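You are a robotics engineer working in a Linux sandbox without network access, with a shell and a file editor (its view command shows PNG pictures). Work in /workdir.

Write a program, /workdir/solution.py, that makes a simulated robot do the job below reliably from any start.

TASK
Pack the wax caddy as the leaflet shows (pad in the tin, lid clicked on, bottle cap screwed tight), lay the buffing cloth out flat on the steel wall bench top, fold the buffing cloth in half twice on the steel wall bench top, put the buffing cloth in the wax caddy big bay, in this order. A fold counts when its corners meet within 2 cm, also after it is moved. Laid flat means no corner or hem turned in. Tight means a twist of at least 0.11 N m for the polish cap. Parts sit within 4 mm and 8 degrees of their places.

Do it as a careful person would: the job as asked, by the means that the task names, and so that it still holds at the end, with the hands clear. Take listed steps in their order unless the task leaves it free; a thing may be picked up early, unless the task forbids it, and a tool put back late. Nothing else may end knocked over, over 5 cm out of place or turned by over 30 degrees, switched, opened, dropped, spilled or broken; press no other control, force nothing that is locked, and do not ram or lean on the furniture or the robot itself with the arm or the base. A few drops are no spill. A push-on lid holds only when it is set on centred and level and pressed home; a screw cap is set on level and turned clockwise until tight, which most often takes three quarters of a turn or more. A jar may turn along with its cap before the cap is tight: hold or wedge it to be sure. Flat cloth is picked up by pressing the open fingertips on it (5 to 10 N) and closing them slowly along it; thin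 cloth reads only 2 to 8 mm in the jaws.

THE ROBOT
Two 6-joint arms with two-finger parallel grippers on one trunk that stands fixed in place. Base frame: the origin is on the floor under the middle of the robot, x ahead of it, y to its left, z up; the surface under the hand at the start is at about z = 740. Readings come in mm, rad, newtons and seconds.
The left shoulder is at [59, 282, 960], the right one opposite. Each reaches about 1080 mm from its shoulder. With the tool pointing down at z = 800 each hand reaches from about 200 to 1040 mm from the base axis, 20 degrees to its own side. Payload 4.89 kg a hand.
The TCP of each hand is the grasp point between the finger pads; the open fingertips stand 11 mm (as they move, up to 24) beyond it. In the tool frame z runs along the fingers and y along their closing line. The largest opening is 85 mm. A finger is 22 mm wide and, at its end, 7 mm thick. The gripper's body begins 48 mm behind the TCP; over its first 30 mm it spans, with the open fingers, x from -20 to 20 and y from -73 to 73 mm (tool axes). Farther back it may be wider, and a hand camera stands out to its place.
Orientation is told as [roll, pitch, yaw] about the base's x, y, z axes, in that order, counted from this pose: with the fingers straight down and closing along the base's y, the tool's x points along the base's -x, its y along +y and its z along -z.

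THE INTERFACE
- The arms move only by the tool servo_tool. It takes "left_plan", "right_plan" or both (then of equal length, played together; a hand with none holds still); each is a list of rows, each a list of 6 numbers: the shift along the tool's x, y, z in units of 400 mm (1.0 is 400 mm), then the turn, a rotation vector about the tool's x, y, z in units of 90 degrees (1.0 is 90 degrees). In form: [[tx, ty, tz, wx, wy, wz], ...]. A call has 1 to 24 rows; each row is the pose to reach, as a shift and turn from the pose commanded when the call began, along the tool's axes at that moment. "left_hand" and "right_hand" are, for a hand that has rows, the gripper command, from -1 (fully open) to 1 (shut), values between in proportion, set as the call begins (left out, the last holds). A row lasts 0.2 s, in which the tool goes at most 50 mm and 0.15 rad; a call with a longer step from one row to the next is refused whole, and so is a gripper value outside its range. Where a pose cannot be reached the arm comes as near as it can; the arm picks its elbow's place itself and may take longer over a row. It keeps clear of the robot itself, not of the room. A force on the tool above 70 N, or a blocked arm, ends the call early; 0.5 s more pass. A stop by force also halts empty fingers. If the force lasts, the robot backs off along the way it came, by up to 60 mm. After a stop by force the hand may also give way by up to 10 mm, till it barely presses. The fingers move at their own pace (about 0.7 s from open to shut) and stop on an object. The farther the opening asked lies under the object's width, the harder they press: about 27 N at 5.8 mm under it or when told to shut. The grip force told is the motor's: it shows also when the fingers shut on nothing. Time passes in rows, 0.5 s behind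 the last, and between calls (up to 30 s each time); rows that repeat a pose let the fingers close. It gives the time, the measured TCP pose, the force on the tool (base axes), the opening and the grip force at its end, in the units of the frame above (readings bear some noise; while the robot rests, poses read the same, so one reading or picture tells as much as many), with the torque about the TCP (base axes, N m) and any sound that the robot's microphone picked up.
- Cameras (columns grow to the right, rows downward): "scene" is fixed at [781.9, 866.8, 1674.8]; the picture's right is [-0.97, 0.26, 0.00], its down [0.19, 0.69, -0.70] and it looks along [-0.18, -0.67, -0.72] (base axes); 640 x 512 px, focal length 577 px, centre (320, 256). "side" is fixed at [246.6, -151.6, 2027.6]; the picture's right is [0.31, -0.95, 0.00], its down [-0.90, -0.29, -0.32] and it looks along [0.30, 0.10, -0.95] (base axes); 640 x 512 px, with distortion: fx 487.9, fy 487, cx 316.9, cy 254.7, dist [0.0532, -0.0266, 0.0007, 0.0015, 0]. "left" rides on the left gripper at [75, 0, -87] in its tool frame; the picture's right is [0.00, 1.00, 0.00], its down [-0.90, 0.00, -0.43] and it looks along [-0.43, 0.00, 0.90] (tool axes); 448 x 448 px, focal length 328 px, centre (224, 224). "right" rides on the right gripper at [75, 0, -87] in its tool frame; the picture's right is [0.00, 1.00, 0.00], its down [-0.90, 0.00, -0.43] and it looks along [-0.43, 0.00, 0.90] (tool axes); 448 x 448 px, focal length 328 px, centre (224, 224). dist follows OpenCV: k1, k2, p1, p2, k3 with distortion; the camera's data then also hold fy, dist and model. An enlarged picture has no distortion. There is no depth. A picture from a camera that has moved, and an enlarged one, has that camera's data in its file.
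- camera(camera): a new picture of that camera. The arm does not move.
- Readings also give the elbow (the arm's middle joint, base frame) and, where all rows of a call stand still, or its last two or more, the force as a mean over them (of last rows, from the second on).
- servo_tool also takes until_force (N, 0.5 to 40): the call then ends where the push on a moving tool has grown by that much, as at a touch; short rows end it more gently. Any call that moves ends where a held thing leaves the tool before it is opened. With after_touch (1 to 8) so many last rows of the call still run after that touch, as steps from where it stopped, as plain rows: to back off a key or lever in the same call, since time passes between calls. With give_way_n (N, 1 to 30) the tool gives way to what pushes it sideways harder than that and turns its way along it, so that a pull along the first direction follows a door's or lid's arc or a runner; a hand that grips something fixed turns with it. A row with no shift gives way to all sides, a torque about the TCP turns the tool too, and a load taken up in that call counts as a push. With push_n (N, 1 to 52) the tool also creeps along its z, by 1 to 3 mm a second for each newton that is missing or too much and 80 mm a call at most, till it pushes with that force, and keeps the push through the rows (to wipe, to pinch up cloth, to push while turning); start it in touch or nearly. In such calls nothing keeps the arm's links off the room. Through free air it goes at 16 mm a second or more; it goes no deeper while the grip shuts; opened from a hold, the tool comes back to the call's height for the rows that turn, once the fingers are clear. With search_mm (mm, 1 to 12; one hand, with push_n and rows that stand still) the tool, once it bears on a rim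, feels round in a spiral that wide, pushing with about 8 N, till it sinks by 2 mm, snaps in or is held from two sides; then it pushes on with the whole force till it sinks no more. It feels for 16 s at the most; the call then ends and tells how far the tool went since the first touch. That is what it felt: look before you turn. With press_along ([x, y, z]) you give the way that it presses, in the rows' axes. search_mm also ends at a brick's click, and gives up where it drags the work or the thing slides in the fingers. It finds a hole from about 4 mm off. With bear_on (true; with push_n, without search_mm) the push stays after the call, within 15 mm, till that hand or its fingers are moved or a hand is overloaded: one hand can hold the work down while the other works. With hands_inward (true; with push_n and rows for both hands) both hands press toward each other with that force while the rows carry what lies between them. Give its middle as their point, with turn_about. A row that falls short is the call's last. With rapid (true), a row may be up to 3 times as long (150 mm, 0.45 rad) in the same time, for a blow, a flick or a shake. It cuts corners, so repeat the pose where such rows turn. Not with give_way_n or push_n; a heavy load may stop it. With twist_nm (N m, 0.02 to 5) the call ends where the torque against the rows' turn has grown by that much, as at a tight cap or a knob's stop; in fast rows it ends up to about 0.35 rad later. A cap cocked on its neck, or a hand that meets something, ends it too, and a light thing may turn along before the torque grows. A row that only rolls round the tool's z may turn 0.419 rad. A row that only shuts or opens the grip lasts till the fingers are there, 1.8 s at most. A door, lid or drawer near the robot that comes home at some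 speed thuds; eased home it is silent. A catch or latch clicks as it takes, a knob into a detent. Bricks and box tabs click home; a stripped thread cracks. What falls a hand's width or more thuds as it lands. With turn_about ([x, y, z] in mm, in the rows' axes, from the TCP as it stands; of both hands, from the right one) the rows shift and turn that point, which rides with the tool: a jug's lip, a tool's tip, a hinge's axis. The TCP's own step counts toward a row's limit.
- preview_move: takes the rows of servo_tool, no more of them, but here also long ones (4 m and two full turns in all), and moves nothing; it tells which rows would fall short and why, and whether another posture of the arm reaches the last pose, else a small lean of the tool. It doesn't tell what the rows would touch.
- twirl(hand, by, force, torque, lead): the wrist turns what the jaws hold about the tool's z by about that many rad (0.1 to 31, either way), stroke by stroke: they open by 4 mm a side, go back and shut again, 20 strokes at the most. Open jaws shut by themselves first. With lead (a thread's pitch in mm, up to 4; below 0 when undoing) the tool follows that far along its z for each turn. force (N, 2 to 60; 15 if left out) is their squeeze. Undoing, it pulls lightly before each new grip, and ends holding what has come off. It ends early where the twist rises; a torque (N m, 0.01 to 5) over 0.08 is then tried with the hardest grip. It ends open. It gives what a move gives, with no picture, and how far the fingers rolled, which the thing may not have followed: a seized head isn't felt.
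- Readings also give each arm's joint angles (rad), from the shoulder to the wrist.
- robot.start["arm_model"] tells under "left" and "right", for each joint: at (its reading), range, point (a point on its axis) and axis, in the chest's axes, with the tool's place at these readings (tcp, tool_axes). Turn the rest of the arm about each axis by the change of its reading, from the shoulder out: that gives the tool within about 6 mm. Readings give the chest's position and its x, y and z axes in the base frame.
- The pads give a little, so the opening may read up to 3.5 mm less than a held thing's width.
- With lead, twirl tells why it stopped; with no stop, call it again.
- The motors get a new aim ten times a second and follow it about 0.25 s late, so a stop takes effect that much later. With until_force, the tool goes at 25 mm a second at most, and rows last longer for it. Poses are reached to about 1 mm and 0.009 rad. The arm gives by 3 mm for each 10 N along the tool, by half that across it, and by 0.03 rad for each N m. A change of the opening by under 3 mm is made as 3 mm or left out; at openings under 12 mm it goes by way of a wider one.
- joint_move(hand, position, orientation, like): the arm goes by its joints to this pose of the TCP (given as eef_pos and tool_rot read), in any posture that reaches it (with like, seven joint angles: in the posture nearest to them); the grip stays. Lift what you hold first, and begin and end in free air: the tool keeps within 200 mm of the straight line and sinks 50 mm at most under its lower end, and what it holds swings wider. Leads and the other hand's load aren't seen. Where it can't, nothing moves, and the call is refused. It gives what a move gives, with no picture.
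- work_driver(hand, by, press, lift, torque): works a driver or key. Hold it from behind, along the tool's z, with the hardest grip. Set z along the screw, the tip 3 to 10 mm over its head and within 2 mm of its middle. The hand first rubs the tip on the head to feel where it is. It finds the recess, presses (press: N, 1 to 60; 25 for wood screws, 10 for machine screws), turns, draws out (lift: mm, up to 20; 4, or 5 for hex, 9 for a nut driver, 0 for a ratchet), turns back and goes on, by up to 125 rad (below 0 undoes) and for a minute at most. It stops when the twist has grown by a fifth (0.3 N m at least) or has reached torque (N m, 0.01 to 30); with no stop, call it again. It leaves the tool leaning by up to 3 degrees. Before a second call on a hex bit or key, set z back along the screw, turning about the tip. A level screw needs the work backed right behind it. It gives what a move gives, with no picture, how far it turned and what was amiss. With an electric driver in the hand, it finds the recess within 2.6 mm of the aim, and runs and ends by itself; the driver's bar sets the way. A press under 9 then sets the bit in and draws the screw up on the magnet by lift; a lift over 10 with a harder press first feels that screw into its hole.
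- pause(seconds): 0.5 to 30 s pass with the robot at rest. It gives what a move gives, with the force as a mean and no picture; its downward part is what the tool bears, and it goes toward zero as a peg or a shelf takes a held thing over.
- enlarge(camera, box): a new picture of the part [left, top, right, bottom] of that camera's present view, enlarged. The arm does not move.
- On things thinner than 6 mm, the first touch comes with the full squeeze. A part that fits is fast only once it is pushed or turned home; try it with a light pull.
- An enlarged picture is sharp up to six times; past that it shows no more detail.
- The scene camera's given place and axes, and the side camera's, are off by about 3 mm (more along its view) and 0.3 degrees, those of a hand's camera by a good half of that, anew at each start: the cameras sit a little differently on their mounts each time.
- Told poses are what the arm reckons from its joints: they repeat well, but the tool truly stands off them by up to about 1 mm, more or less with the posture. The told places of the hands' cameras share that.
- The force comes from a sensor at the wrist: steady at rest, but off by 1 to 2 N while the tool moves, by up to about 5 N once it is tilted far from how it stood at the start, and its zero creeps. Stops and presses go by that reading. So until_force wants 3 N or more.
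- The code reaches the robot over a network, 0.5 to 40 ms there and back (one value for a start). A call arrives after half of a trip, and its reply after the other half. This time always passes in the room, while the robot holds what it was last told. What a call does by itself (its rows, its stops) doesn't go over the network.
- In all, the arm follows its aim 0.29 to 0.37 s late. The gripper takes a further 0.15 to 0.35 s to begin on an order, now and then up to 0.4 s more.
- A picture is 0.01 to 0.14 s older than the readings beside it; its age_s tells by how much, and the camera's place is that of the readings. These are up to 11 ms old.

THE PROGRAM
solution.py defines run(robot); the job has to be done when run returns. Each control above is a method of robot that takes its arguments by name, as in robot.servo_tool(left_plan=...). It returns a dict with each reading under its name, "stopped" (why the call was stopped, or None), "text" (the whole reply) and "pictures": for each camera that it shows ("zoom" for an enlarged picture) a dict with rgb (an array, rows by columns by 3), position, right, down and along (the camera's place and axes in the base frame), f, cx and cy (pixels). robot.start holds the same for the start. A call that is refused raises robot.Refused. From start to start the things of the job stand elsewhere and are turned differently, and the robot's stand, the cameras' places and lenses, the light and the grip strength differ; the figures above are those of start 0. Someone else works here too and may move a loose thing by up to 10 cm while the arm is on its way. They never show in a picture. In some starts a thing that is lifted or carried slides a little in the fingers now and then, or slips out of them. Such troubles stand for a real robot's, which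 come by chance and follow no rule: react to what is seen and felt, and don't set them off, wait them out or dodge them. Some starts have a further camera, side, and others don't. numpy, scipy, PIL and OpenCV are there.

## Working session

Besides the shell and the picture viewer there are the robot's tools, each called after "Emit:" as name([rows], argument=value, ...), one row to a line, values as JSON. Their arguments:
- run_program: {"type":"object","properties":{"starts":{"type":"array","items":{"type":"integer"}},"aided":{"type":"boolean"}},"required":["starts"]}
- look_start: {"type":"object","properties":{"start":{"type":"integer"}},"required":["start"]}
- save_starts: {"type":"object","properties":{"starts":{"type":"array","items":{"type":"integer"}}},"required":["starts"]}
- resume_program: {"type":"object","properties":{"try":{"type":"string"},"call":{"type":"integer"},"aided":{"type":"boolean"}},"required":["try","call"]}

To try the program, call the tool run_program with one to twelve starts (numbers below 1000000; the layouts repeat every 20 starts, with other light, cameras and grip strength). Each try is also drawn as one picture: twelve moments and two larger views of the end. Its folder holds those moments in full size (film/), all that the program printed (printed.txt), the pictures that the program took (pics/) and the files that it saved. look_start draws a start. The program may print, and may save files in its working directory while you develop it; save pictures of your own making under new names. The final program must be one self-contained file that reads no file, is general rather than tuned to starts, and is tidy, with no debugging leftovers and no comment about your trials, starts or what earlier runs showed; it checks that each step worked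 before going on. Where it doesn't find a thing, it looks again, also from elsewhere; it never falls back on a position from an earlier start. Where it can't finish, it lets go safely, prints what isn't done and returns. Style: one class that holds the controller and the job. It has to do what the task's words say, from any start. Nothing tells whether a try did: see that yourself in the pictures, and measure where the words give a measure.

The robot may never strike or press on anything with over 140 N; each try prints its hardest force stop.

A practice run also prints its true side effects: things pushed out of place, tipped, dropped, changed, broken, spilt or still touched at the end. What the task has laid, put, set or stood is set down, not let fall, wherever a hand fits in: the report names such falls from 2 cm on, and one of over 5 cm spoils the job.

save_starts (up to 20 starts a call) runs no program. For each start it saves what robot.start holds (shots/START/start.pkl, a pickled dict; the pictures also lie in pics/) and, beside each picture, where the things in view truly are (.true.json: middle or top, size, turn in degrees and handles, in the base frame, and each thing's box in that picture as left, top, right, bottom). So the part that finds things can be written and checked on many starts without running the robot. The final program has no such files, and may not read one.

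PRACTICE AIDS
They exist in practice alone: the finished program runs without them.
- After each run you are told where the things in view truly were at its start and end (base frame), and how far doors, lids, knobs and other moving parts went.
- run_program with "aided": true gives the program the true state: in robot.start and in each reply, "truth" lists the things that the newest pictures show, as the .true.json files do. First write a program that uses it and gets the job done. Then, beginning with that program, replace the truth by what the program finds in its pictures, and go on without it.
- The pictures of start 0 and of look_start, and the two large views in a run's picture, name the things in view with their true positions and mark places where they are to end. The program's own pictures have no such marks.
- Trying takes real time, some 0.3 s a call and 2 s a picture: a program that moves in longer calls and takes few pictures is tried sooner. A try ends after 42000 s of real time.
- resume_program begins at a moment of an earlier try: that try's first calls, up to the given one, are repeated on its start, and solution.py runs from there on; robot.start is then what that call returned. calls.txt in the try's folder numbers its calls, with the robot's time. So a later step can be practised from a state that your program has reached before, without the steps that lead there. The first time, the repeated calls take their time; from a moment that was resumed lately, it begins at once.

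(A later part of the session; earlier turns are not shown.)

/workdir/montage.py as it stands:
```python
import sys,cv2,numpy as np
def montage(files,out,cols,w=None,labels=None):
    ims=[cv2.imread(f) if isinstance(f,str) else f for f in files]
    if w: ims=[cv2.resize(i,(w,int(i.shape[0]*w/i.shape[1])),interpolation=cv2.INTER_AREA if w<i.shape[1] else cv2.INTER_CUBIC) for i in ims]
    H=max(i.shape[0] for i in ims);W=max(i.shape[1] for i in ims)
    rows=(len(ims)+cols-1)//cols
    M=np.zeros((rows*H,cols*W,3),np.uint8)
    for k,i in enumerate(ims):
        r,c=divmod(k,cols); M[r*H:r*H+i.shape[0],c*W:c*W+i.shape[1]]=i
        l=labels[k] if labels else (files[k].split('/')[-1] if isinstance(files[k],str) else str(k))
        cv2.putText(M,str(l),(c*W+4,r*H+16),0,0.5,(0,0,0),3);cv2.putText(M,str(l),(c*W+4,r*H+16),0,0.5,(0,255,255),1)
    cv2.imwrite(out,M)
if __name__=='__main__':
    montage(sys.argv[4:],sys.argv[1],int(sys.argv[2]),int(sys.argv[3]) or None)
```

```bash
cd /workdir; ls; ls src exps; ls runs/020_start9 | head -60; cat runs/020_start9/log.txt | tail -60
```

```text
__pycache__
cv1.py
exp.py
exps
lay.py
lg.py
m1.png
m2.png
mk.sh
mock.py
mock2.py
montage.py
off.py
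pics
runs
shots
show_truth.py
solution.py
src
start0
t_corner.py
t_fit.py
t_fit2.py
t_flat.py
t_survey.py
tools.py
v
vg.py
vs.py
exps:
base.py
fold2_carry.py
full.py
head2.py
pack_aided.py
v2.py

src:
00_head.py
10_motion.py
20_camera.py
30_scene.py
40_pack.py
50_outline.py
60_cloth.py
dev.py
calls.txt
film
film.png
log.txt
p001_shot_touch.json
p001_shot_touch.png
p002_shot_o22.json
p002_shot_o22.png
p003_shot_o14.json
p003_shot_o14.png
p004_shot_o0.json
p004_shot_o0.png
p005_shot_up.json
p005_shot_up.png
p006_shot_open.json
p006_shot_open.png
p007_shot_touch.json
p007_shot_touch.png
p008_shot_o40.json
p008_shot_o40.png
p009_shot_o14.json
p009_shot_o14.png
p010_shot_o0.json
p010_shot_o0.png
p011_shot_up.json
p011_shot_up.png
p012_shot_open.json
p012_shot_open.png
p013_shot_touch.json
p013_shot_touch.png
p014_shot_o26.json
p014_shot_o26.png
p015_shot_o14.json
p015_shot_o14.png
p016_shot_o0.json
p016_shot_o0.png
p017_shot_up.json
p017_shot_up.png
p018_shot_open.json
p018_shot_open.png
pics
printed.txt
solution.py
[  37 183.5] touch | r [482.4, 37.1, 765.1] F[-1.1, -0.9, 7.4] o36.5 g0.3  
[  37 183.5]     [[330, 53, 742], [627, 52, 745], [632, 48, 742], [335, 48, 741]]
[  60 185.4] o22 | r [482.0, 36.9, 766.3] F[-0.2, 0.8, 6.9] o19.8 g1.3  
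[  60 185.4]     [[341, 62, 742], [616, 62, 745], [621, 58, 742], [345, 57, 741]]
[  77 186.9] o14 | r [482.1, 36.6, 766.4] F[-0.5, 0.6, 7.3] o11.2 g0.5  
[  77 186.9]     [[347, 67, 742], [610, 68, 745], [615, 65, 742], [351, 62, 741]]
[ 159 192.8] o0 | r [481.8, 37.0, 766.3] F[0.0, 1.0, 6.9] o2.9 g9.9  
[ 159 192.8]     [[351, 71, 742], [606, 72, 745], [613, 69, 742], [354, 66, 741]]
[ 174 194.2] up | r [481.4, 36.8, 793.5] F[-0.1, 0.4, -0.7] o2.9 g9.4  
[ 174 194.2]     [[357, 75, 742], [604, 71, 745], [616, 67, 742], [351, 64, 741]]
[ 202 197.3] open | r [481.7, 37.1, 763.7] F[-0.4, -0.3, 4.0] o48.0 g0.3  
[ 202 197.3]     [[343, 65, 742], [626, 56, 744], [631, 57, 742], [337, 54, 741]]
[ 230 203.6] touch | r [421.7, 36.7, 762.5] F[-0.4, 0.4, 7.7] o54.4 g1.1  
[ 230 203.6]     [[343, 65, 741], [626, 56, 744], [631, 57, 742], [338, 54, 741]]
[ 245 205.3] o40 | r [422.0, 37.2, 764.7] F[0.0, 1.1, 7.2] o40.3 g1.4  
[ 245 205.3]     [[351, 67, 741], [622, 59, 745], [627, 61, 742], [346, 58, 741]]
[ 265 207.4] o14 | r [422.1, 36.9, 766.6] F[1.2, 0.0, 7.1] o12.8 g8.8  
[ 265 207.4]     [[365, 67, 742], [610, 69, 745], [614, 71, 742], [360, 60, 741]]
[ 286 209.6] o0 | r [421.8, 36.8, 766.6] F[0.8, -0.2, 7.1] o10.2 g36.4  
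[ 286 209.6]     [[366, 67, 742], [610, 69, 745], [614, 71, 742], [360, 61, 741]]
[ 296 210.9] up | r [421.4, 36.0, 793.7] F[0.2, 0.3, -0.4] o10.2 g36.4  
[ 296 210.9]     [[379, 75, 741], [609, 69, 745], [614, 71, 742], [354, 63, 741]]
[ 319 214.2] open | r [421.7, 36.4, 763.6] F[0.2, 0.5, 0.3] o65.9 g0.0  
[ 319 214.2]     [[350, 70, 741], [612, 68, 745], [616, 70, 742], [332, 55, 741]]
[ 346 220.8] touch | r [541.7, 36.6, 763.9] F[-1.6, -2.8, 19.7] o40.6 g3.1  
[ 346 220.8]     [[350, 70, 741], [612, 68, 744], [617, 70, 742], [332, 55, 741]]
[ 373 222.7] o26 | r [542.3, 37.3, 765.6] F[-0.5, -0.1, 19.3] o24.3 g3.0  
[ 373 222.7]     [[351, 73, 741], [601, 73, 744], [605, 75, 742], [334, 58, 741]]
[ 398 224.4] o14 | r [542.3, 37.6, 766.0] F[-0.9, -0.4, 21.0] o13.4 g2.8  
[ 398 224.4]     [[356, 76, 741], [594, 75, 748], [594, 80, 747], [338, 61, 741]]
[ 435 226.6] o0 | r [543.1, 37.3, 765.8] F[0.7, 2.2, 18.2] o3.2 g42.5  
[ 435 226.6]     [[359, 78, 741], [591, 73, 754], [594, 80, 745], [341, 63, 741]]
[ 455 227.9] up | r [540.6, 36.0, 786.1] F[0.1, 0.3, -0.2] o3.2 g43.1  
[ 455 227.9]     [[358, 77, 741], [588, 70, 743], [589, 86, 744], [341, 62, 741]]
[ 502 231.4] open | r [543.4, 37.6, 762.6] F[-0.2, 0.5, 2.3] o52.5 g0.6  
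[ 502 231.4]     [[357, 77, 741], [609, 72, 745], [615, 78, 744], [340, 62, 741]]
```

```bash
cd /workdir; cat src/00_head.py src/10_motion.py src/20_camera.py
```

```text
from collections import namedtuple

import cv2
import numpy as np
from scipy import ndimage
from scipy.optimize import least_squares
from scipy.spatial.transform import Rotation

HANDS = ("left", "right")
OTHER = {"left": "right", "right": "left"}
SIDE = {"left": 1, "right": -1}
ARM_BASE = {"left": np.array([60.0, 420.0]), "right": np.array([60.0, -420.0])}
PARKED = {"left": (400.0, 540.0), "right": (400.0, -390.0)}
REACH = 800.0
DOWN = np.diag([-1.0, 1.0, -1.0])
LENS = np.array([75.0, 0.0, -87.0])
TABLE = 740.0
QUARTER = np.pi / 2

# bite: how high over its foot the fingertips take a part. well, mouth, seat: where it goes,
# the height at which its foot enters and the height at which it rests. yaw: of the hand there.
Part = namedtuple("Part", "width height bite well mouth seat yaw")
PARTS = {
    "tin": Part(56, 38, 21, "big well", 760, 744, 0.8),
    "pad": Part(44, 16, 6.5, "big well", 782, 778, 0.8),
    "lid": Part(58, 24, 8, "big well", 782, 775.5, 0.8),
    "bottle": Part(38, 89, 40, "middle well", 760, 744, -QUARTER),
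    "cap": Part(25, 17, 4, "middle well", 833, 827, 2.55),
    "brush": Part(27, 76, 32, "small well", 760, 744, -QUARTER),
}
# What a thing shows from above: a circle's radius, the colour in it, and its depth under the top.
CIRCLES = {
    "tin": (26, "yellow", 0), "pad": (21.7, "orange", 0), "filled tin": (26, "orange", 0), "lid": (28.5, "dark", 0),
    "bottle": (18.6, "white", 19), "cap": (12.3, "green", 0), "brush": (12.7, "dark", 6),
    "big well": (29, "bluish", 0), "middle well": (20.2, "bluish", 0), "small well": (14.2, "bluish", 0),
}
# Places in the caddy, from its middle, along its long side and to the left of that.
CADDY = {"big well": (110, 67), "middle well": (110, -10.5), "small well": (110, -75), "bay": (-39, 0)}

CLOTH = 297.0
DIAGONALS = np.array([[1, 1], [-1, 1], [-1, -1], [1, -1]]) / np.sqrt(2)
Corner = namedtuple("Corner", "xy inward index doubt")
# A fold is made by lifting the cloth at both ends of the crease. sides: the sides of the outline (left, near,
# right, far) that the left and the right hand take, insets: how far in, yaws: of the hands to the crease,
# turn: the crease's angle to the y axis, forward: the way in which the cloth is laid, size: of the result.
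Fold = namedtuple("Fold", "sides insets yaws opening turn forward size")
FOLDS = (
    Fold((3, 1), (12, 12), (QUARTER, QUARTER), 36, -QUARTER, np.array([0.0, -1.0]), (297, 146)),
    Fold((0, 2), (16, 8), (-QUARTER, QUARTER), 54, 0.0, np.array([-1.0, 0.0]), (146, 146)),
)


class Unfinished(Exception):
    """A step could not be done."""


class WaxKitJob:
    """Controller and job. A pose is [x, y, z, roll, pitch, yaw] in the base frame (mm, rad)."""

    def __init__(self, robot):
        self.robot = robot
        self.state = dict(robot.start)
        self.loose = {}
        self.packed = []
        self.caddy = {}
        self.leaflet = None
        self.cloth = None
        self.work = None
        self.lens_error = {hand: np.zeros(2) for hand in HANDS}

    # ------------------------------------------------------------------ readings

    def note(self, reply):
        self.state.update(reply)
        return reply

    def pose(self, hand):
        """The measured pose, its yaw counted within the range of the last joint."""
        roll, pitch, yaw = self.state[hand + "_tool_rot"]
        heading = -SIDE[hand] * self.state[hand + "_joint angles"][0]
        return np.array([*self.state[hand + "_eef_pos"], roll, pitch, heading + self.wrap(yaw - heading)])

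    def force(self, hand):
        return np.array(self.state[hand + "_contact_force"])

    def opening(self, hand):
        return self.state[hand + "_opening"]

    # ------------------------------------------------------------------ geometry

    @staticmethod
    def wrap(angle, period=2 * np.pi):
        return (angle + period / 2) % period - period / 2

    @staticmethod
    def unit(vector):
        return np.asarray(vector, float) / max(np.linalg.norm(vector), 1e-9)

    @staticmethod
    def turned(vectors, angle):
        return np.asarray(vectors, float) @ [[np.cos(angle), np.sin(angle)], [-np.sin(angle), np.cos(angle)]]

    @staticmethod
    def bearing(vector):
        return np.arctan2(vector[1], vector[0])

    @staticmethod
    def axes(pose):
        return Rotation.from_euler("xyz", pose[3:]).as_matrix() @ DOWN

    @staticmethod
    def at(xy, z, yaw):
        return np.array([xy[0], xy[1], z, 0.0, 0.0, yaw])

    @staticmethod
    def tip(opening):
        """How far the fingertips stand beyond the TCP at this opening."""
        return 24.3 - 57.15 + np.sqrt(57.15 ** 2 - (opening / 2 - 6) ** 2)

    @staticmethod
    def heading(hand, xy):
        """The yaw at which the last joint is in the middle of its range when the hand is at xy."""
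        ray = np.asarray(xy[:2]) - ARM_BASE[hand]
        return np.arctan2(ray[1], ray[0]) + SIDE[hand] * np.arcsin(min(1.0, 134 / np.linalg.norm(ray)))

    @staticmethod
    def stretch(hand, xy):
        return np.linalg.norm(np.asarray(xy[:2]) - ARM_BASE[hand])

    # -------------------------------------------------------------------- motion

    def play(self, tracks, grips=None, **options):
        """Runs equally long lists of poses, one for each hand that moves."""
        for hand, width in (grips or {}).items():
            options[hand + "_hand"] = float(np.clip(1 - width / 42.5, -1, 1))
        done, total = 0, len(next(iter(tracks.values())))
        while True:
            starts = {hand: self.pose(hand) for hand in tracks}
            count = min(24, total - done)
            while count > 1 and any(abs(t[done + count - 1][5] - starts[h][5]) > 3.0 for h, t in tracks.items()):
                count -= 1
            for hand, track in tracks.items():
                back = self.axes(starts[hand]).T
                options[hand + "_plan"] = [
                    [*map(float, back @ (pose[:3] - starts[hand][:3]) / 400),
                     *map(float, Rotation.from_matrix(back @ self.axes(pose)).as_rotvec() / QUARTER)]
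                    for pose in track[done:done + count]]
            reply = self.note(self.robot.servo_tool(**options))
            done += count
            if done == total or reply["stopped"]:
                return reply
            tracks = self.bridged(tracks, done, options.get("rapid", False))
            total = len(next(iter(tracks.values())))

    def bridged(self, tracks, done, rapid):
        """The tracks with rows added where a hand lags too far behind its next row."""
        rows = self.between({h: self.pose(h) for h in tracks}, {h: t[done] for h, t in tracks.items()},
                            140 if rapid else 48, 0.42 if rapid else 0.14)
        return {hand: track[:done] + rows[hand] + track[done + 1:] for hand, track in tracks.items()}

    @staticmethod
    def between(starts, ends, step, turn):
        count = max(max(np.linalg.norm((ends[h] - starts[h])[:3]) / step,
                        np.linalg.norm((ends[h] - starts[h])[3:]) / turn) for h in starts)
        count = max(1, int(np.ceil(count)))
        return {h: list(np.linspace(starts[h], ends[h], count + 1)[1:]) for h in starts}

    def follow(self, paths, step=45.0, turn=0.14, hold=0, grips=None, **options):
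        """Moves one or both hands through their waypoints in straight lines."""
        tracks = {hand: [] for hand in paths}
        last = {hand: self.pose(hand) for hand in paths}
        for index in range(max(map(len, paths.values()))):
            ends = {hand: np.array(path[min(index, len(path) - 1)], float) for hand, path in paths.items()}
            for hand, rows in self.between(last, ends, step, turn).items():
                tracks[hand] += rows
            last = ends
        return self.play({h: t + [t[-1]] * hold for h, t in tracks.items()}, grips, **options)

    def move(self, hand, *poses, grip=None, **options):
        return self.follow({hand: poses}, grips=None if grip is None else {hand: grip}, **options)

    def fly(self, paths, grips=None):
        """A brisk move of empty hands through free air."""
        return self.follow(paths, step=90.0, turn=0.36, hold=1, grips=grips, rapid=True)

    def stand(self, grips, rows=1, **options):
        """Sets the grip of hands that stand still."""
        return self.play({hand: [self.pose(hand)] * rows for hand in grips}, grips, **options)

    def raised(self, hand, z):
        pose = self.pose(hand)
        pose[2] = max(pose[2], z)
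        return pose

    def detour(self, hand, goal, z):
        """Waypoints up to height z, round the leaflet and on to the goal."""
        start = self.raised(hand, z)
        over = np.array([*goal[:2], max(z, goal[2]), *goal[3:]])
        way = [start, over, goal]
        if self.leaflet is not None and abs(start[1] - goal[1]) > 30:
            front, (right, left) = self.leaflet[:, 0].min() - 75, self.leaflet[:, 1]
            if min(start[1], goal[1]) < left + 100 and max(start[1], goal[1]) > right - 100:
                way[1:1] = [np.array([min(pose[0], front), *pose[1:]]) for pose in (start, over)]
        kept = [self.pose(hand)]
        for pose in way[:-1]:
            if min(np.abs(pose - other).max() for other in (kept[-1], goal)) > 3:
                kept.append(pose)
        return kept[1:] + [goal]

    def travel(self, hand, goal, grip=None):
        """Takes an empty hand over everything that stands on the bench."""
        self.fly({hand: self.detour(hand, goal, 890)}, None if grip is None else {hand: grip})

    def park(self, hand):
        goal = self.at(PARKED[hand], 1040, 0.0)
        if np.linalg.norm((self.pose(hand) - goal)[:3]) > 20:
            self.travel(hand, goal)

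    # ------------------------------------------------------------------- cameras

    def picture(self, hand, around=None, half=None):
        """A hand camera's whole view, the open fingers blanked; or half (mm) each side of a point, enlarged."""
        if around is None:
            pic = self.note(self.robot.camera(camera=hand))["pictures"][hand]
            image = pic["rgb"].astype(np.float32)
            image[262:, :125] = image[262:, 325:] = image[425:] = np.nan
            return {**pic, "image": image}
        pose = self.pose(hand)
        axes = self.axes(pose)
        lens = {"position": pose[:3] + axes @ LENS, "right": axes[:, 1], "down": axes @ [-0.902, 0, -0.431],
                "along": axes @ [-0.431, 0, 0.902], "f": 328, "cx": 224, "cy": 224}
        size = np.clip(half * 328 / ((np.asarray(around) - lens["position"]) @ lens["along"]), 38, 223)
        middle = np.clip(self.project(lens, around), size, 448 - size)
        box = [int(round(edge)) for edge in (*(middle - size), *(middle + size))]
        pic = self.note(self.robot.enlarge(camera=hand, box=box))["pictures"]["zoom"]
        return {**pic, "image": pic["rgb"].astype(np.float32)}

    def eye(self, xy, height, offset=(0, 0), yaw=0.0):
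        """The pose in which the camera, so high over the bench and so far aside, sees xy clear of the fingers."""
        pose = np.array([0, 0, 0, -np.arctan2(offset[1], height), 0.235 + np.arctan2(offset[0], height), yaw])
        pose[:3] = [*(xy + self.turned(offset, yaw)), TABLE + height] - self.axes(pose) @ LENS
        return pose

    def overhead(self, xy, z, yaw):
        """The upright pose in which the camera stands over a point of the level z."""
        return self.at(xy + self.turned([LENS[0] - 10, 0], yaw), z + 190 + LENS[2], yaw)

    @staticmethod
    def project(pic, points):
        """Pixel coordinates (column, row) of points of the base frame."""
        ray = np.asarray(points, float) - pic["position"]
        depth = np.maximum(ray @ pic["along"], 1e-3)
        return np.stack([pic["cx"] + pic["f"] * (ray @ pic["right"]) / depth,
                         pic["cy"] + pic["f"] * (ray @ pic["down"]) / depth], -1) - 0.5

    @staticmethod
    def grid(low, high, pitch):
        return np.moveaxis(np.mgrid[low[0]:high[0]:pitch, low[1]:high[1]:pitch], 0, -1)

    def sample(self, pic, points, z):
        """The colours at these points of the level z; NaN where the picture does not show them."""
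        pixels = self.project(pic, np.concatenate([points, np.full((*points.shape[:-1], 1), z)], -1))
        return cv2.remap(pic["image"], pixels.astype(np.float32), None, cv2.INTER_LINEAR, borderValue=[np.nan] * 3)

    @staticmethod
    def tint(colours, name):
        """How clearly colours are of this kind: 0.5 is the border, 0 and 1 are sure."""
        red, green, blue = np.moveaxis(colours, -1, 0)
        top = np.maximum(np.maximum(red, green), blue) + 10
        excess = {
            "yellow": lambda: np.minimum(np.minimum(red, green) - blue - 0.18 * top, green - 0.7 * red) / top,
            "orange": lambda: np.minimum(red - blue - 0.45 * top, 0.75 * red - green) / top,
            "green": lambda: (green - np.maximum(red, blue)) / top - 0.08,
            "blue": lambda: np.minimum(blue - red - 0.2 * top, green - red) / top,
            "purple": lambda: (np.minimum(red, blue) - green) * 3 / (red + green + blue + 30) - 0.17,
            "bluish": lambda: (blue - red) / top + 0.02,
            "dark": lambda: np.minimum((150 - top) / 400, np.minimum(red - green, red - blue) / top + 0.15),
            "white": lambda: np.minimum((top - 125) / 400, np.minimum(red, blue) / top - 0.54),
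        }[name]()
        return np.clip(0.5 + 5 * excess, 0, 1)

    @staticmethod
    def mean_seen(layers, fewest=1):
        """The mean over the views that show a point; 0 where too few of them do."""
        seen = np.isfinite(layers).sum(0)
        return np.nansum(layers, 0) / np.maximum(seen, 1) * (seen >= fewest)

    @staticmethod
    def outline(mask):
        """The border of the largest patch of a mask, as array indices."""
        borders = cv2.findContours(mask.astype(np.uint8), cv2.RETR_EXTERNAL, cv2.CHAIN_APPROX_NONE)[0]
        return max(borders, key=cv2.contourArea)[:, 0, ::-1] if borders else np.zeros((0, 2), int)
```

```bash
cd /workdir; cat src/60_cloth.py; cat dev.py
```

```text
    # --------------------------------------------------------- handling the cloth

    def leaning(self, xy, z, yaw, forward=(0, 0), lean=0.0):
        """The pose with the shut fingertips at xy and z and the hand leaning forward over them."""
        turn = Rotation.from_rotvec([-lean * forward[1], lean * forward[0], 0]) * Rotation.from_euler("z", yaw)
        roll, pitch, about = turn.as_euler("xyz")
        return np.array([*([*xy, z] + turn.apply([0, 0, self.tip(0)])), roll, pitch, yaw + self.wrap(about - yaw)])

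    def abreast(self, way, width, **options):
        """Moves both hands, so far apart, through steps of (middle, z, turn of their line, yaws to it, lean)."""
        return self.follow({hand: [self.leaning(middle + self.turned([0, SIDE[hand] * width / 2], turn), z,
                                                turn + yaws[index], *lean) for middle, z, turn, yaws, *lean in way]
                            for index, hand in enumerate(HANDS)}, **options)

    def awkward(self, hand, xy, yaw):
        """By how much (mm) a hand on the bench there would overreach or crowd what stands near."""
        gap = np.maximum(*self.gaps(self.leaning(xy, TABLE, yaw), 40, self.obstacles("cloth"))).min()
        return (max(0, self.stretch(hand, xy) - REACH - 40) + max(0, 230 - xy[0]) + 3 * max(0, 5 - gap)
                + 200 * max(0, abs(yaw - self.heading(hand, xy)) - 2.8))

    def touch(self, spots, opening, push):
        """Presses the open fingertips on the cloth at {hand: (xy, yaw)}; False if a hand does not get there."""
        grips = dict.fromkeys(spots, opening)
        hover = {hand: self.at(xy, 830, yaw) for hand, (xy, yaw) in spots.items()}
        self.fly({hand: self.detour(hand, pose, 900) for hand, pose in hover.items()}, grips)
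        if any(np.linalg.norm((self.pose(hand) - pose)[:3]) > 8 for hand, pose in hover.items()):
            self.say("blocked")  # dev
            return False
        self.follow({hand: [self.at(xy, TABLE + 4 + self.tip(opening), yaw)] for hand, (xy, yaw) in spots.items()},
                    step=25)
        self.stand(grips, rows=3, push_n=push)
        return True

    def lift_off(self, hands):
        self.follow({hand: [self.raised(hand, 830)] for hand in hands}, step=25)

    def holds_cloth(self, hand):
        return 0.7 < self.opening(hand) < 20

    def pinch(self, spots, opening, slack=None):
        """Pinches the cloth up at the spots, the hands first pushing it together by slack; False if one misses."""
        self.log("spots", {h: (xy.round(), round(float(np.degrees(y)))) for h, (xy, y) in spots.items()}, opening)  # dev
        if not self.touch(spots, opening, 7):
            return False
        if slack is not None:
            self.follow({hand: [self.pose(hand) - [*(SIDE[hand] * slack / 2), 0, 0, 0, 0]] for hand in HANDS},
                        step=6, push_n=7)
        self.stand(dict.fromkeys(spots, 0), rows=2, push_n=7)
        self.say("shut", spots)  # dev
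        if all(map(self.holds_cloth, spots)):
            return True
        self.stand(dict.fromkeys(spots, opening), rows=2, push_n=4)
        self.lift_off(spots)
        return False

    # ---------------------------------------------------------------- laying flat

    def trail(self, hand, body):
        """Hangs the cloth from one hand and lays it down by drawing it over the bench; body: where it lay."""
        start = self.pose(hand)

        def plan(forward):
            yaw = start[5] + self.wrap(self.bearing(-forward) - self.bearing(body))
            ends = self.work - 260 * forward, self.work + 230 * forward
            return 20 * abs(yaw - start[5]) + sum(self.awkward(hand, xy, yaw) for xy in ends), yaw, forward, *ends
        _, yaw, forward, first, last = min(map(plan, DIAGONALS), key=lambda option: option[0])
        self.move(hand, self.raised(hand, 860), *self.detour(hand, self.at(first, 1130, yaw), 1130),
                  self.at(first + 30 * forward, 1080, yaw), self.at(last - 60 * forward, 800, yaw),
                  self.at(last, 770, yaw), step=40)
        self.say("trailed %s" % forward, [hand])  # dev
        self.stand({hand: 46})
        self.lift_off([hand])
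        return last + 30 * forward

    def hoist(self, corner, inset):
        """Shakes the cloth out by one point; gives where that comes to lie, or None."""
        xy = corner.xy + (inset + 6) * corner.inward
        yaw = self.wrap(self.bearing(corner.inward) - QUARTER, np.pi)
        hand = min(HANDS, key=lambda hand: self.stretch(hand, xy) + 10 * self.awkward(hand, xy, yaw))
        self.park(OTHER[hand])
        return self.trail(hand, corner.inward) if self.pinch({hand: (xy, yaw)}, 36) else None

    def hem_hold(self, left, right, inset):
        """How to take two corners as the ends of one hem: a cost, the spots, and the side (x) the cloth trails on."""
        across = left.xy - right.xy
        turn = self.wrap(self.bearing(across) - QUARTER)
        side = 1 if self.turned(across, -QUARTER) @ (left.inward + right.inward) > 0 else -1
        spots, cost = {}, 3 * max(0, abs(turn) - 1.3) + max(0, np.linalg.norm(across) - CLOTH - 8)
        for hand, corner in zip(HANDS, (left, right)):
            body, along = (self.turned(corner.inward, sense * SIDE[hand] * side * np.pi / 4) for sense in (1, -1))
            twist = self.wrap(self.bearing(side * body) - turn)
            spots[hand] = corner.xy + inset * along + 0.4 * inset * body, turn + twist
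            cost += 0.6 * abs(twist) + self.awkward(hand, *spots[hand]) / 8
        return cost + max(0, 150 - np.linalg.norm(spots["left"][0] - spots["right"][0])) / 8, spots, side

    def spread(self, spots, side):
        """Lifts the hem that both hands hold, draws it taut and lays the cloth down behind it; False if no hem."""
        left, right = (self.pose(hand) for hand in HANDS)
        middle, across = (left + right)[:2] / 2, (left - right)[:2]
        turn = self.wrap(self.bearing(across) - QUARTER)
        twists = np.array([left[5], right[5]]) - turn
        self.abreast([(middle + (self.work - middle) * done, z, turn * (1 - done), twists * (1 - done))
                      for done, z in ((0, 836), (0, 1036), (0.33, 1066), (0.67, 1066), (1, 1066))],
                     max(135, 0.95 * np.linalg.norm(across)), step=40)
        self.say("lifted")  # dev
        if all(map(self.holds_cloth, HANDS)):
            self.abreast([(self.work, 1066, 0, (0, 0))], 262, step=5, until_force=3)
        width = np.linalg.norm((self.pose("left") - self.pose("right"))[:2]) - 8
        self.say("taut %.0f" % (width + 8))  # dev
        if width > 248 or not all(map(self.holds_cloth, HANDS)):
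            hand = "left" if self.holds_cloth("left") else "right"
            self.stand({OTHER[hand]: 40})
            self.park(OTHER[hand])
            self.trail(hand, np.array([side, -SIDE[hand]]))
            return False
        self.abreast([(self.work + (side * x, 0), z, 0, (0, 0))
                      for x, z in ((185, 1066), (185, 990), (-95, 790), (-195, 770), (-195, 741))], width, step=35)
        self.stand(dict.fromkeys(HANDS, 40), rows=3, push_n=5)
        self.follow({hand: [self.pose(hand) + [0, SIDE[hand] * 23, 0, 0, 0, 0]] for hand in HANDS}, step=6, push_n=5)
        self.lift_off(HANDS)
        return True

    def haul(self, side):
        """Draws the cloth back by its trailing corners, which pulls out the wrinkles that the fingers left."""
        ways = {hand: np.array([side, SIDE[hand]]) for hand in HANDS}
        spots = {hand: (self.cloth[(self.cloth @ way).argmax()] - 20 * way, 0.0) for hand, way in ways.items()}
        room = min(110, min(195 - side * (xy[0] - self.work[0]) for xy, _ in spots.values()))
        if room > 20 and self.touch(spots, 10, 5):
            self.follow({hand: [self.pose(hand) + [side * room, 3 * SIDE[hand], 0, 0, 0, 0]] for hand in HANDS},
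                        step=12, push_n=5)
            self.lift_off(HANDS)

    def flatten(self):
        """Works the cloth by its free corners till it is seen to lie flat."""
        around, tried, trailing = self.cloth.mean(0), [], 0
        for _ in range(30):
            corners = self.view_cloth(around)
            self.viewed(corners)  # dev
            if self.lies_flat(corners):
                return
            around = self.work
            if trailing and self.share() > 0.8:
                self.log("HAUL")  # dev
                self.haul(trailing)
                trailing = 0
                continue
            corners = [corner._replace(doubt=corner.doubt + 2 * sum(np.linalg.norm(corner.xy - xy) < 30 for xy in tried))
                       for corner in corners]
            inset, trailing = 30 + 5 * (len(tried) % 3), 0
            holds = [(left, right, *self.hem_hold(left, right, inset))
                     for left in corners for right in corners if left is not right]
            left, right, cost, spots, side = min(holds, key=lambda hold: hold[0].doubt + hold[1].doubt + hold[2])
            self.log("pair %.1f %.1f + %.1f" % (left.doubt, right.doubt, cost), left.xy, right.xy, side)  # dev
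            if left.doubt + right.doubt + cost < 5 + 3 * (self.share() > 0.7):
                self.log("SPREAD")  # dev
                across = spots["left"][0] - spots["right"][0]
                excess = np.linalg.norm(across) - 195
                if self.pinch(spots, 36, excess * self.unit(across) if excess > 5 else None):
                    tried, trailing = [], side * self.spread(spots, side)
                    continue
                tried.append(max(left, right, key=lambda corner: corner.doubt).xy)
            else:
                corner = min(corners, key=lambda corner: corner.doubt)
                self.log("HOIST", corner.xy, round(corner.doubt, 1))  # dev
                laid = self.hoist(corner, inset)
                if laid is not None:
                    tried = [laid] * (1 + sum(np.linalg.norm(corner.xy - xy) < 30 for xy in tried))
                    continue
                tried.append(corner.xy)
            around = self.cloth.mean(0)
        raise Unfinished("the cloth could not be laid flat")

    # -------------------------------------------------------- folding and stowing

    def fold(self, fold, middles):
        """Lifts the cloth at the crease till both halves hang, and lays them down by drawing them forward."""
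        left, right = middles[list(fold.sides)]
        along = self.unit(left - right)
        turn = self.wrap(self.bearing(along) - QUARTER)
        ends = left - fold.insets[0] * along, right + fold.insets[1] * along
        if not self.pinch({hand: (xy, turn + yaw) for hand, xy, yaw in zip(HANDS, ends, fold.yaws)}, fold.opening):
            return False
        hang = (CLOTH - fold.opening) / 2
        last = self.work + (CLOTH / 4 - fold.opening / 2) * fold.forward
        way = [(np.mean(ends, 0), TABLE + hang + 25, turn, fold.yaws)]
        way += [(last - back * fold.forward, TABLE + z, fold.turn, fold.yaws, fold.forward, lean)
                for back, z, lean in ((hang + 110, hang + 25, 0), (hang + 85, hang - 5, 0), (hang - 20, 0.4 * hang, 0.4),
                                      (25, 25, 0.4), (0, 10, 0.4))]
        self.abreast(way, np.linalg.norm(ends[0] - ends[1]) + 1, step=25)
        self.say("folded")  # dev
        self.release(HANDS, fold.forward)
        return True

    def release(self, hands, forward):
        """Opens the leaning fingers a little and draws them off the crease."""
        self.stand(dict.fromkeys(hands, 24))
        self.follow({hand: [self.pose(hand) + [*(12 * forward), up, 0, 0, 0] for up in (25, 85)] for hand in hands},
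                    step=20)

    def stow(self, middles):
        """Takes the folded cloth by its crease and draws it over the caddy's left rim into the bay."""
        inward = self.unit(middles[3] - middles[1])
        if not self.pinch({"right": (middles[1] + 14 * inward, self.bearing(inward) - QUARTER)}, 50):
            return False
        forward = np.array([0.0, -1.0])
        last = self.caddy["bay"] + 50 * forward
        self.move("right", self.raised("right", 920),
                  *(self.leaning(last - back * forward, z, 0.0, forward, lean)
                    for back, z, lean in ((230, 896, 0), (180, 870, 0), (60, 805, 0.3), (15, 775, 0.3), (0, 757, 0.3))),
                  step=25)
        self.say("in bay", ["right"])  # dev
        self.release(["right"], forward)
        return True

    def fold_and_stow(self):
        self.work = np.array([min(760, self.leaflet[:, 0].min() - 45) - 195, max(self.caddy["bay"][1] + 380, 10)])
        self.flatten()
        middles, size = self.gauge("left", self.cloth.mean(0), 210)
        for fold, hand, half in zip(FOLDS, HANDS, (210, 140)):
            for _ in range(3):
                if self.fold(fold, middles):
                    break
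                middles, size = self.gauge(hand, self.cloth.mean(0), 210)
            middles, size = self.gauge(hand, self.work, half)
        self.stow(middles)
        self.gauge("right", self.caddy["bay"], 140)cat: dev.py: No such file or directory
```

```bash
cd /workdir; cat src/dev.py; cat exp.py
```

```text
import time, json
TRUE={'tin':'paste wax tin','pad':'applicator pad','lid':'wax tin lid','bottle':'polish bottle','cap':'polish cap','brush':'detail brush'}
class Dev(WaxKitJob):
    def __init__(s, robot):
        super().__init__(robot); s.T0=time.time(); s.f=open('log.txt','a'); s.T={}; s.n=0; s.tag='x'; s.note(robot.start)
        if 'left_eef_pos' not in s.state: s.note(robot.pause(seconds=.5))
    def note(s,r):
        for t in r.get('truth') or []: s.T[t['name']]=t
        return super().note(r)
    def log(s,*a):
        np.set_printoptions(precision=1,suppress=True,linewidth=250)
        print('[%4.0f %5.1f]'%(time.time()-s.T0,s.state['t']),*a,file=s.f,flush=True)
    def truth(s,name):
        for t in s.state.get('truth') or []:
            if t['name']==TRUE.get(name,name): return t
    def say(s,tag,hands=HANDS):
        st=s.state
        s.log(tag,*[f"| {h[0]} {st[h+'_eef_pos']} F{st[h+'_contact_force']} o{st[h+'_opening']} g{st[h+'_grip_force']}" for h in hands],(st['stopped'] or '')[:70],[l for l in st['text'].split('\n') if 'heard' in l] or '')
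    def picture(s,hand,around=None,half=None):
        import inspect
        pic=super().picture(hand,around,half); s.n+=1
        fr=inspect.stack()[1]; 
        for fr in inspect.stack()[1:]:
            if not fr.function.startswith('<'): break
        name='p%03d_%s_%s'%(s.n,fr.function,str(fr.frame.f_locals.get('name','')).replace(' ',''))
        d={k:(v.tolist() if isinstance(v,np.ndarray) else v) for k,v in pic.items() if k not in('rgb','image')}
        d.update(truth=s.state.get('truth'),cloth=s.truth('buffing cloth'),known=s.T,hand=hand,pose=s.pose(hand).tolist(),opening=s.opening(hand),t=s.state['t'],around=None if around is None else [float(v) for v in around])
        cv2.imwrite(name+'.png',pic['rgb'][:,:,::-1]); json.dump(d,open(name+'.json','w')); return pic
    def true_at(s,name):
        t=s.truth(name.replace('filled ','')); return t and (t['centre'],t['tilt'])
    def in_hand(s,hand,name): return ''
    def own(s):
        c=s.T.get('buffing cloth'); return None if c is None else np.array(c['own_corners'])
    def viewed(s,corners):
        c=s.T.get('buffing cloth')
        if c is None: s.log('VIEW %.3f'%s.share(),sorted(round(float(k.doubt),1) for k in corners)[:5]); return
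        O=s.own(); f=lambda k:(lambda d:'%.1f%s'%(k.doubt,'T%d'%d.argmin() if d.min()<9 else ''))(np.linalg.norm(O[:,:2]-k.xy,axis=1))
        s.log('VIEW p%d %.3f'%(s.n-4,s.share()),c['lies_open'],c['top_z'],' '.join(f(k) for k in sorted(corners,key=lambda k:k.doubt)[:5]),O.astype(int).tolist())
    def gauged(s,middles,sizes):
        O=s.own()
        if O is None: s.log('GAUGE',np.mean(sizes,0)); return
        s.log('GAUGE p%d'%(s.n-1),'size',np.mean(sizes,0),'spread %.0f'%np.linalg.norm(O-O[:,None],axis=2).max(),O.astype(int).tolist(),'mid',np.mean(middles,0).round(1).tolist(),'diff',np.mean(middles[0]-middles[1],0))
    def sweep(s):
        s.survey([]); by=s.caddy['bay'][1]+335
        for i,n in enumerate(['bottle','brush','tin','lid','pad','cap']):
            if n in s.packed or TRUE[n] not in s.T: continue
            t=s.T[TRUE[n]]; p=t['centre']; d=t['size'][0]; z=max(747,740+t['size'][2]-25)+s.tip(d); h='left' if p[1]>60 else 'right'
            if p[1]<by-215 and p[0]>s.caddy['bay'][0]-110: continue
            s.park(OTHER[h]); s.travel(h,s.at(p,880,0),d+22); s.move(h,s.at(p,z,0)); s.stand({h:0})
            q=[420+30*i,by+700] if h=='left' else [330,by-680]
            s.fly({h:[s.at(p,900,0),s.at(q,900,0)]}); s.stand({h:85})
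        s.loose={}; s.log('swept')
def run(robot):
    s=Dev(robot); s.leaflet=np.array([[760.,-260],[760,160]])
    s.fly({'left':[s.at([480,330],1000,-QUARTER)],'right':[s.at([450,-100],950,QUARTER)]},{'left':85})
    def shot(tag,x,z=755):
        name=tag; s.picture('left',[x,50,z],55); s.say(tag,['right']); s.log('   ',s.own().astype(int).tolist())
    for x,g,n in ((481,36,7),(421,54,7),(541,40,20)):
        s.move('left',s.eye([x,50],85,(-230,0),-QUARTER),step=60,turn=.3,rapid=True)
        s.touch({'right':(np.array([x,36.]),QUARTER)},g,n); shot('touch',x)
        for o in (g-14,14,0):
            s.stand({'right':o},rows=2,push_n=n); shot('o%d'%o,x)
        p=s.pose('right'); s.move('right',p+[0,0,30,0,0,0],step=10); shot('up',x,775)
        s.move('right',p,step=10); s.stand({'right':g+12},rows=3,push_n=5); shot('open',x); s.lift_off(['right'])
```

```bash
cd /workdir; python3 montage.py m1.png 3 560 runs/020_start9/p00[1-6]_shot_*.png; python3 montage.py m2.png 3 560 runs/020_start9/p00[7-9]_shot_*.png runs/020_start9/p01[0-2]_shot_*.png; python3 montage.py m3.png 3 560 runs/020_start9/p01[3-8]_shot_*.png
```

```text
(no output)
```

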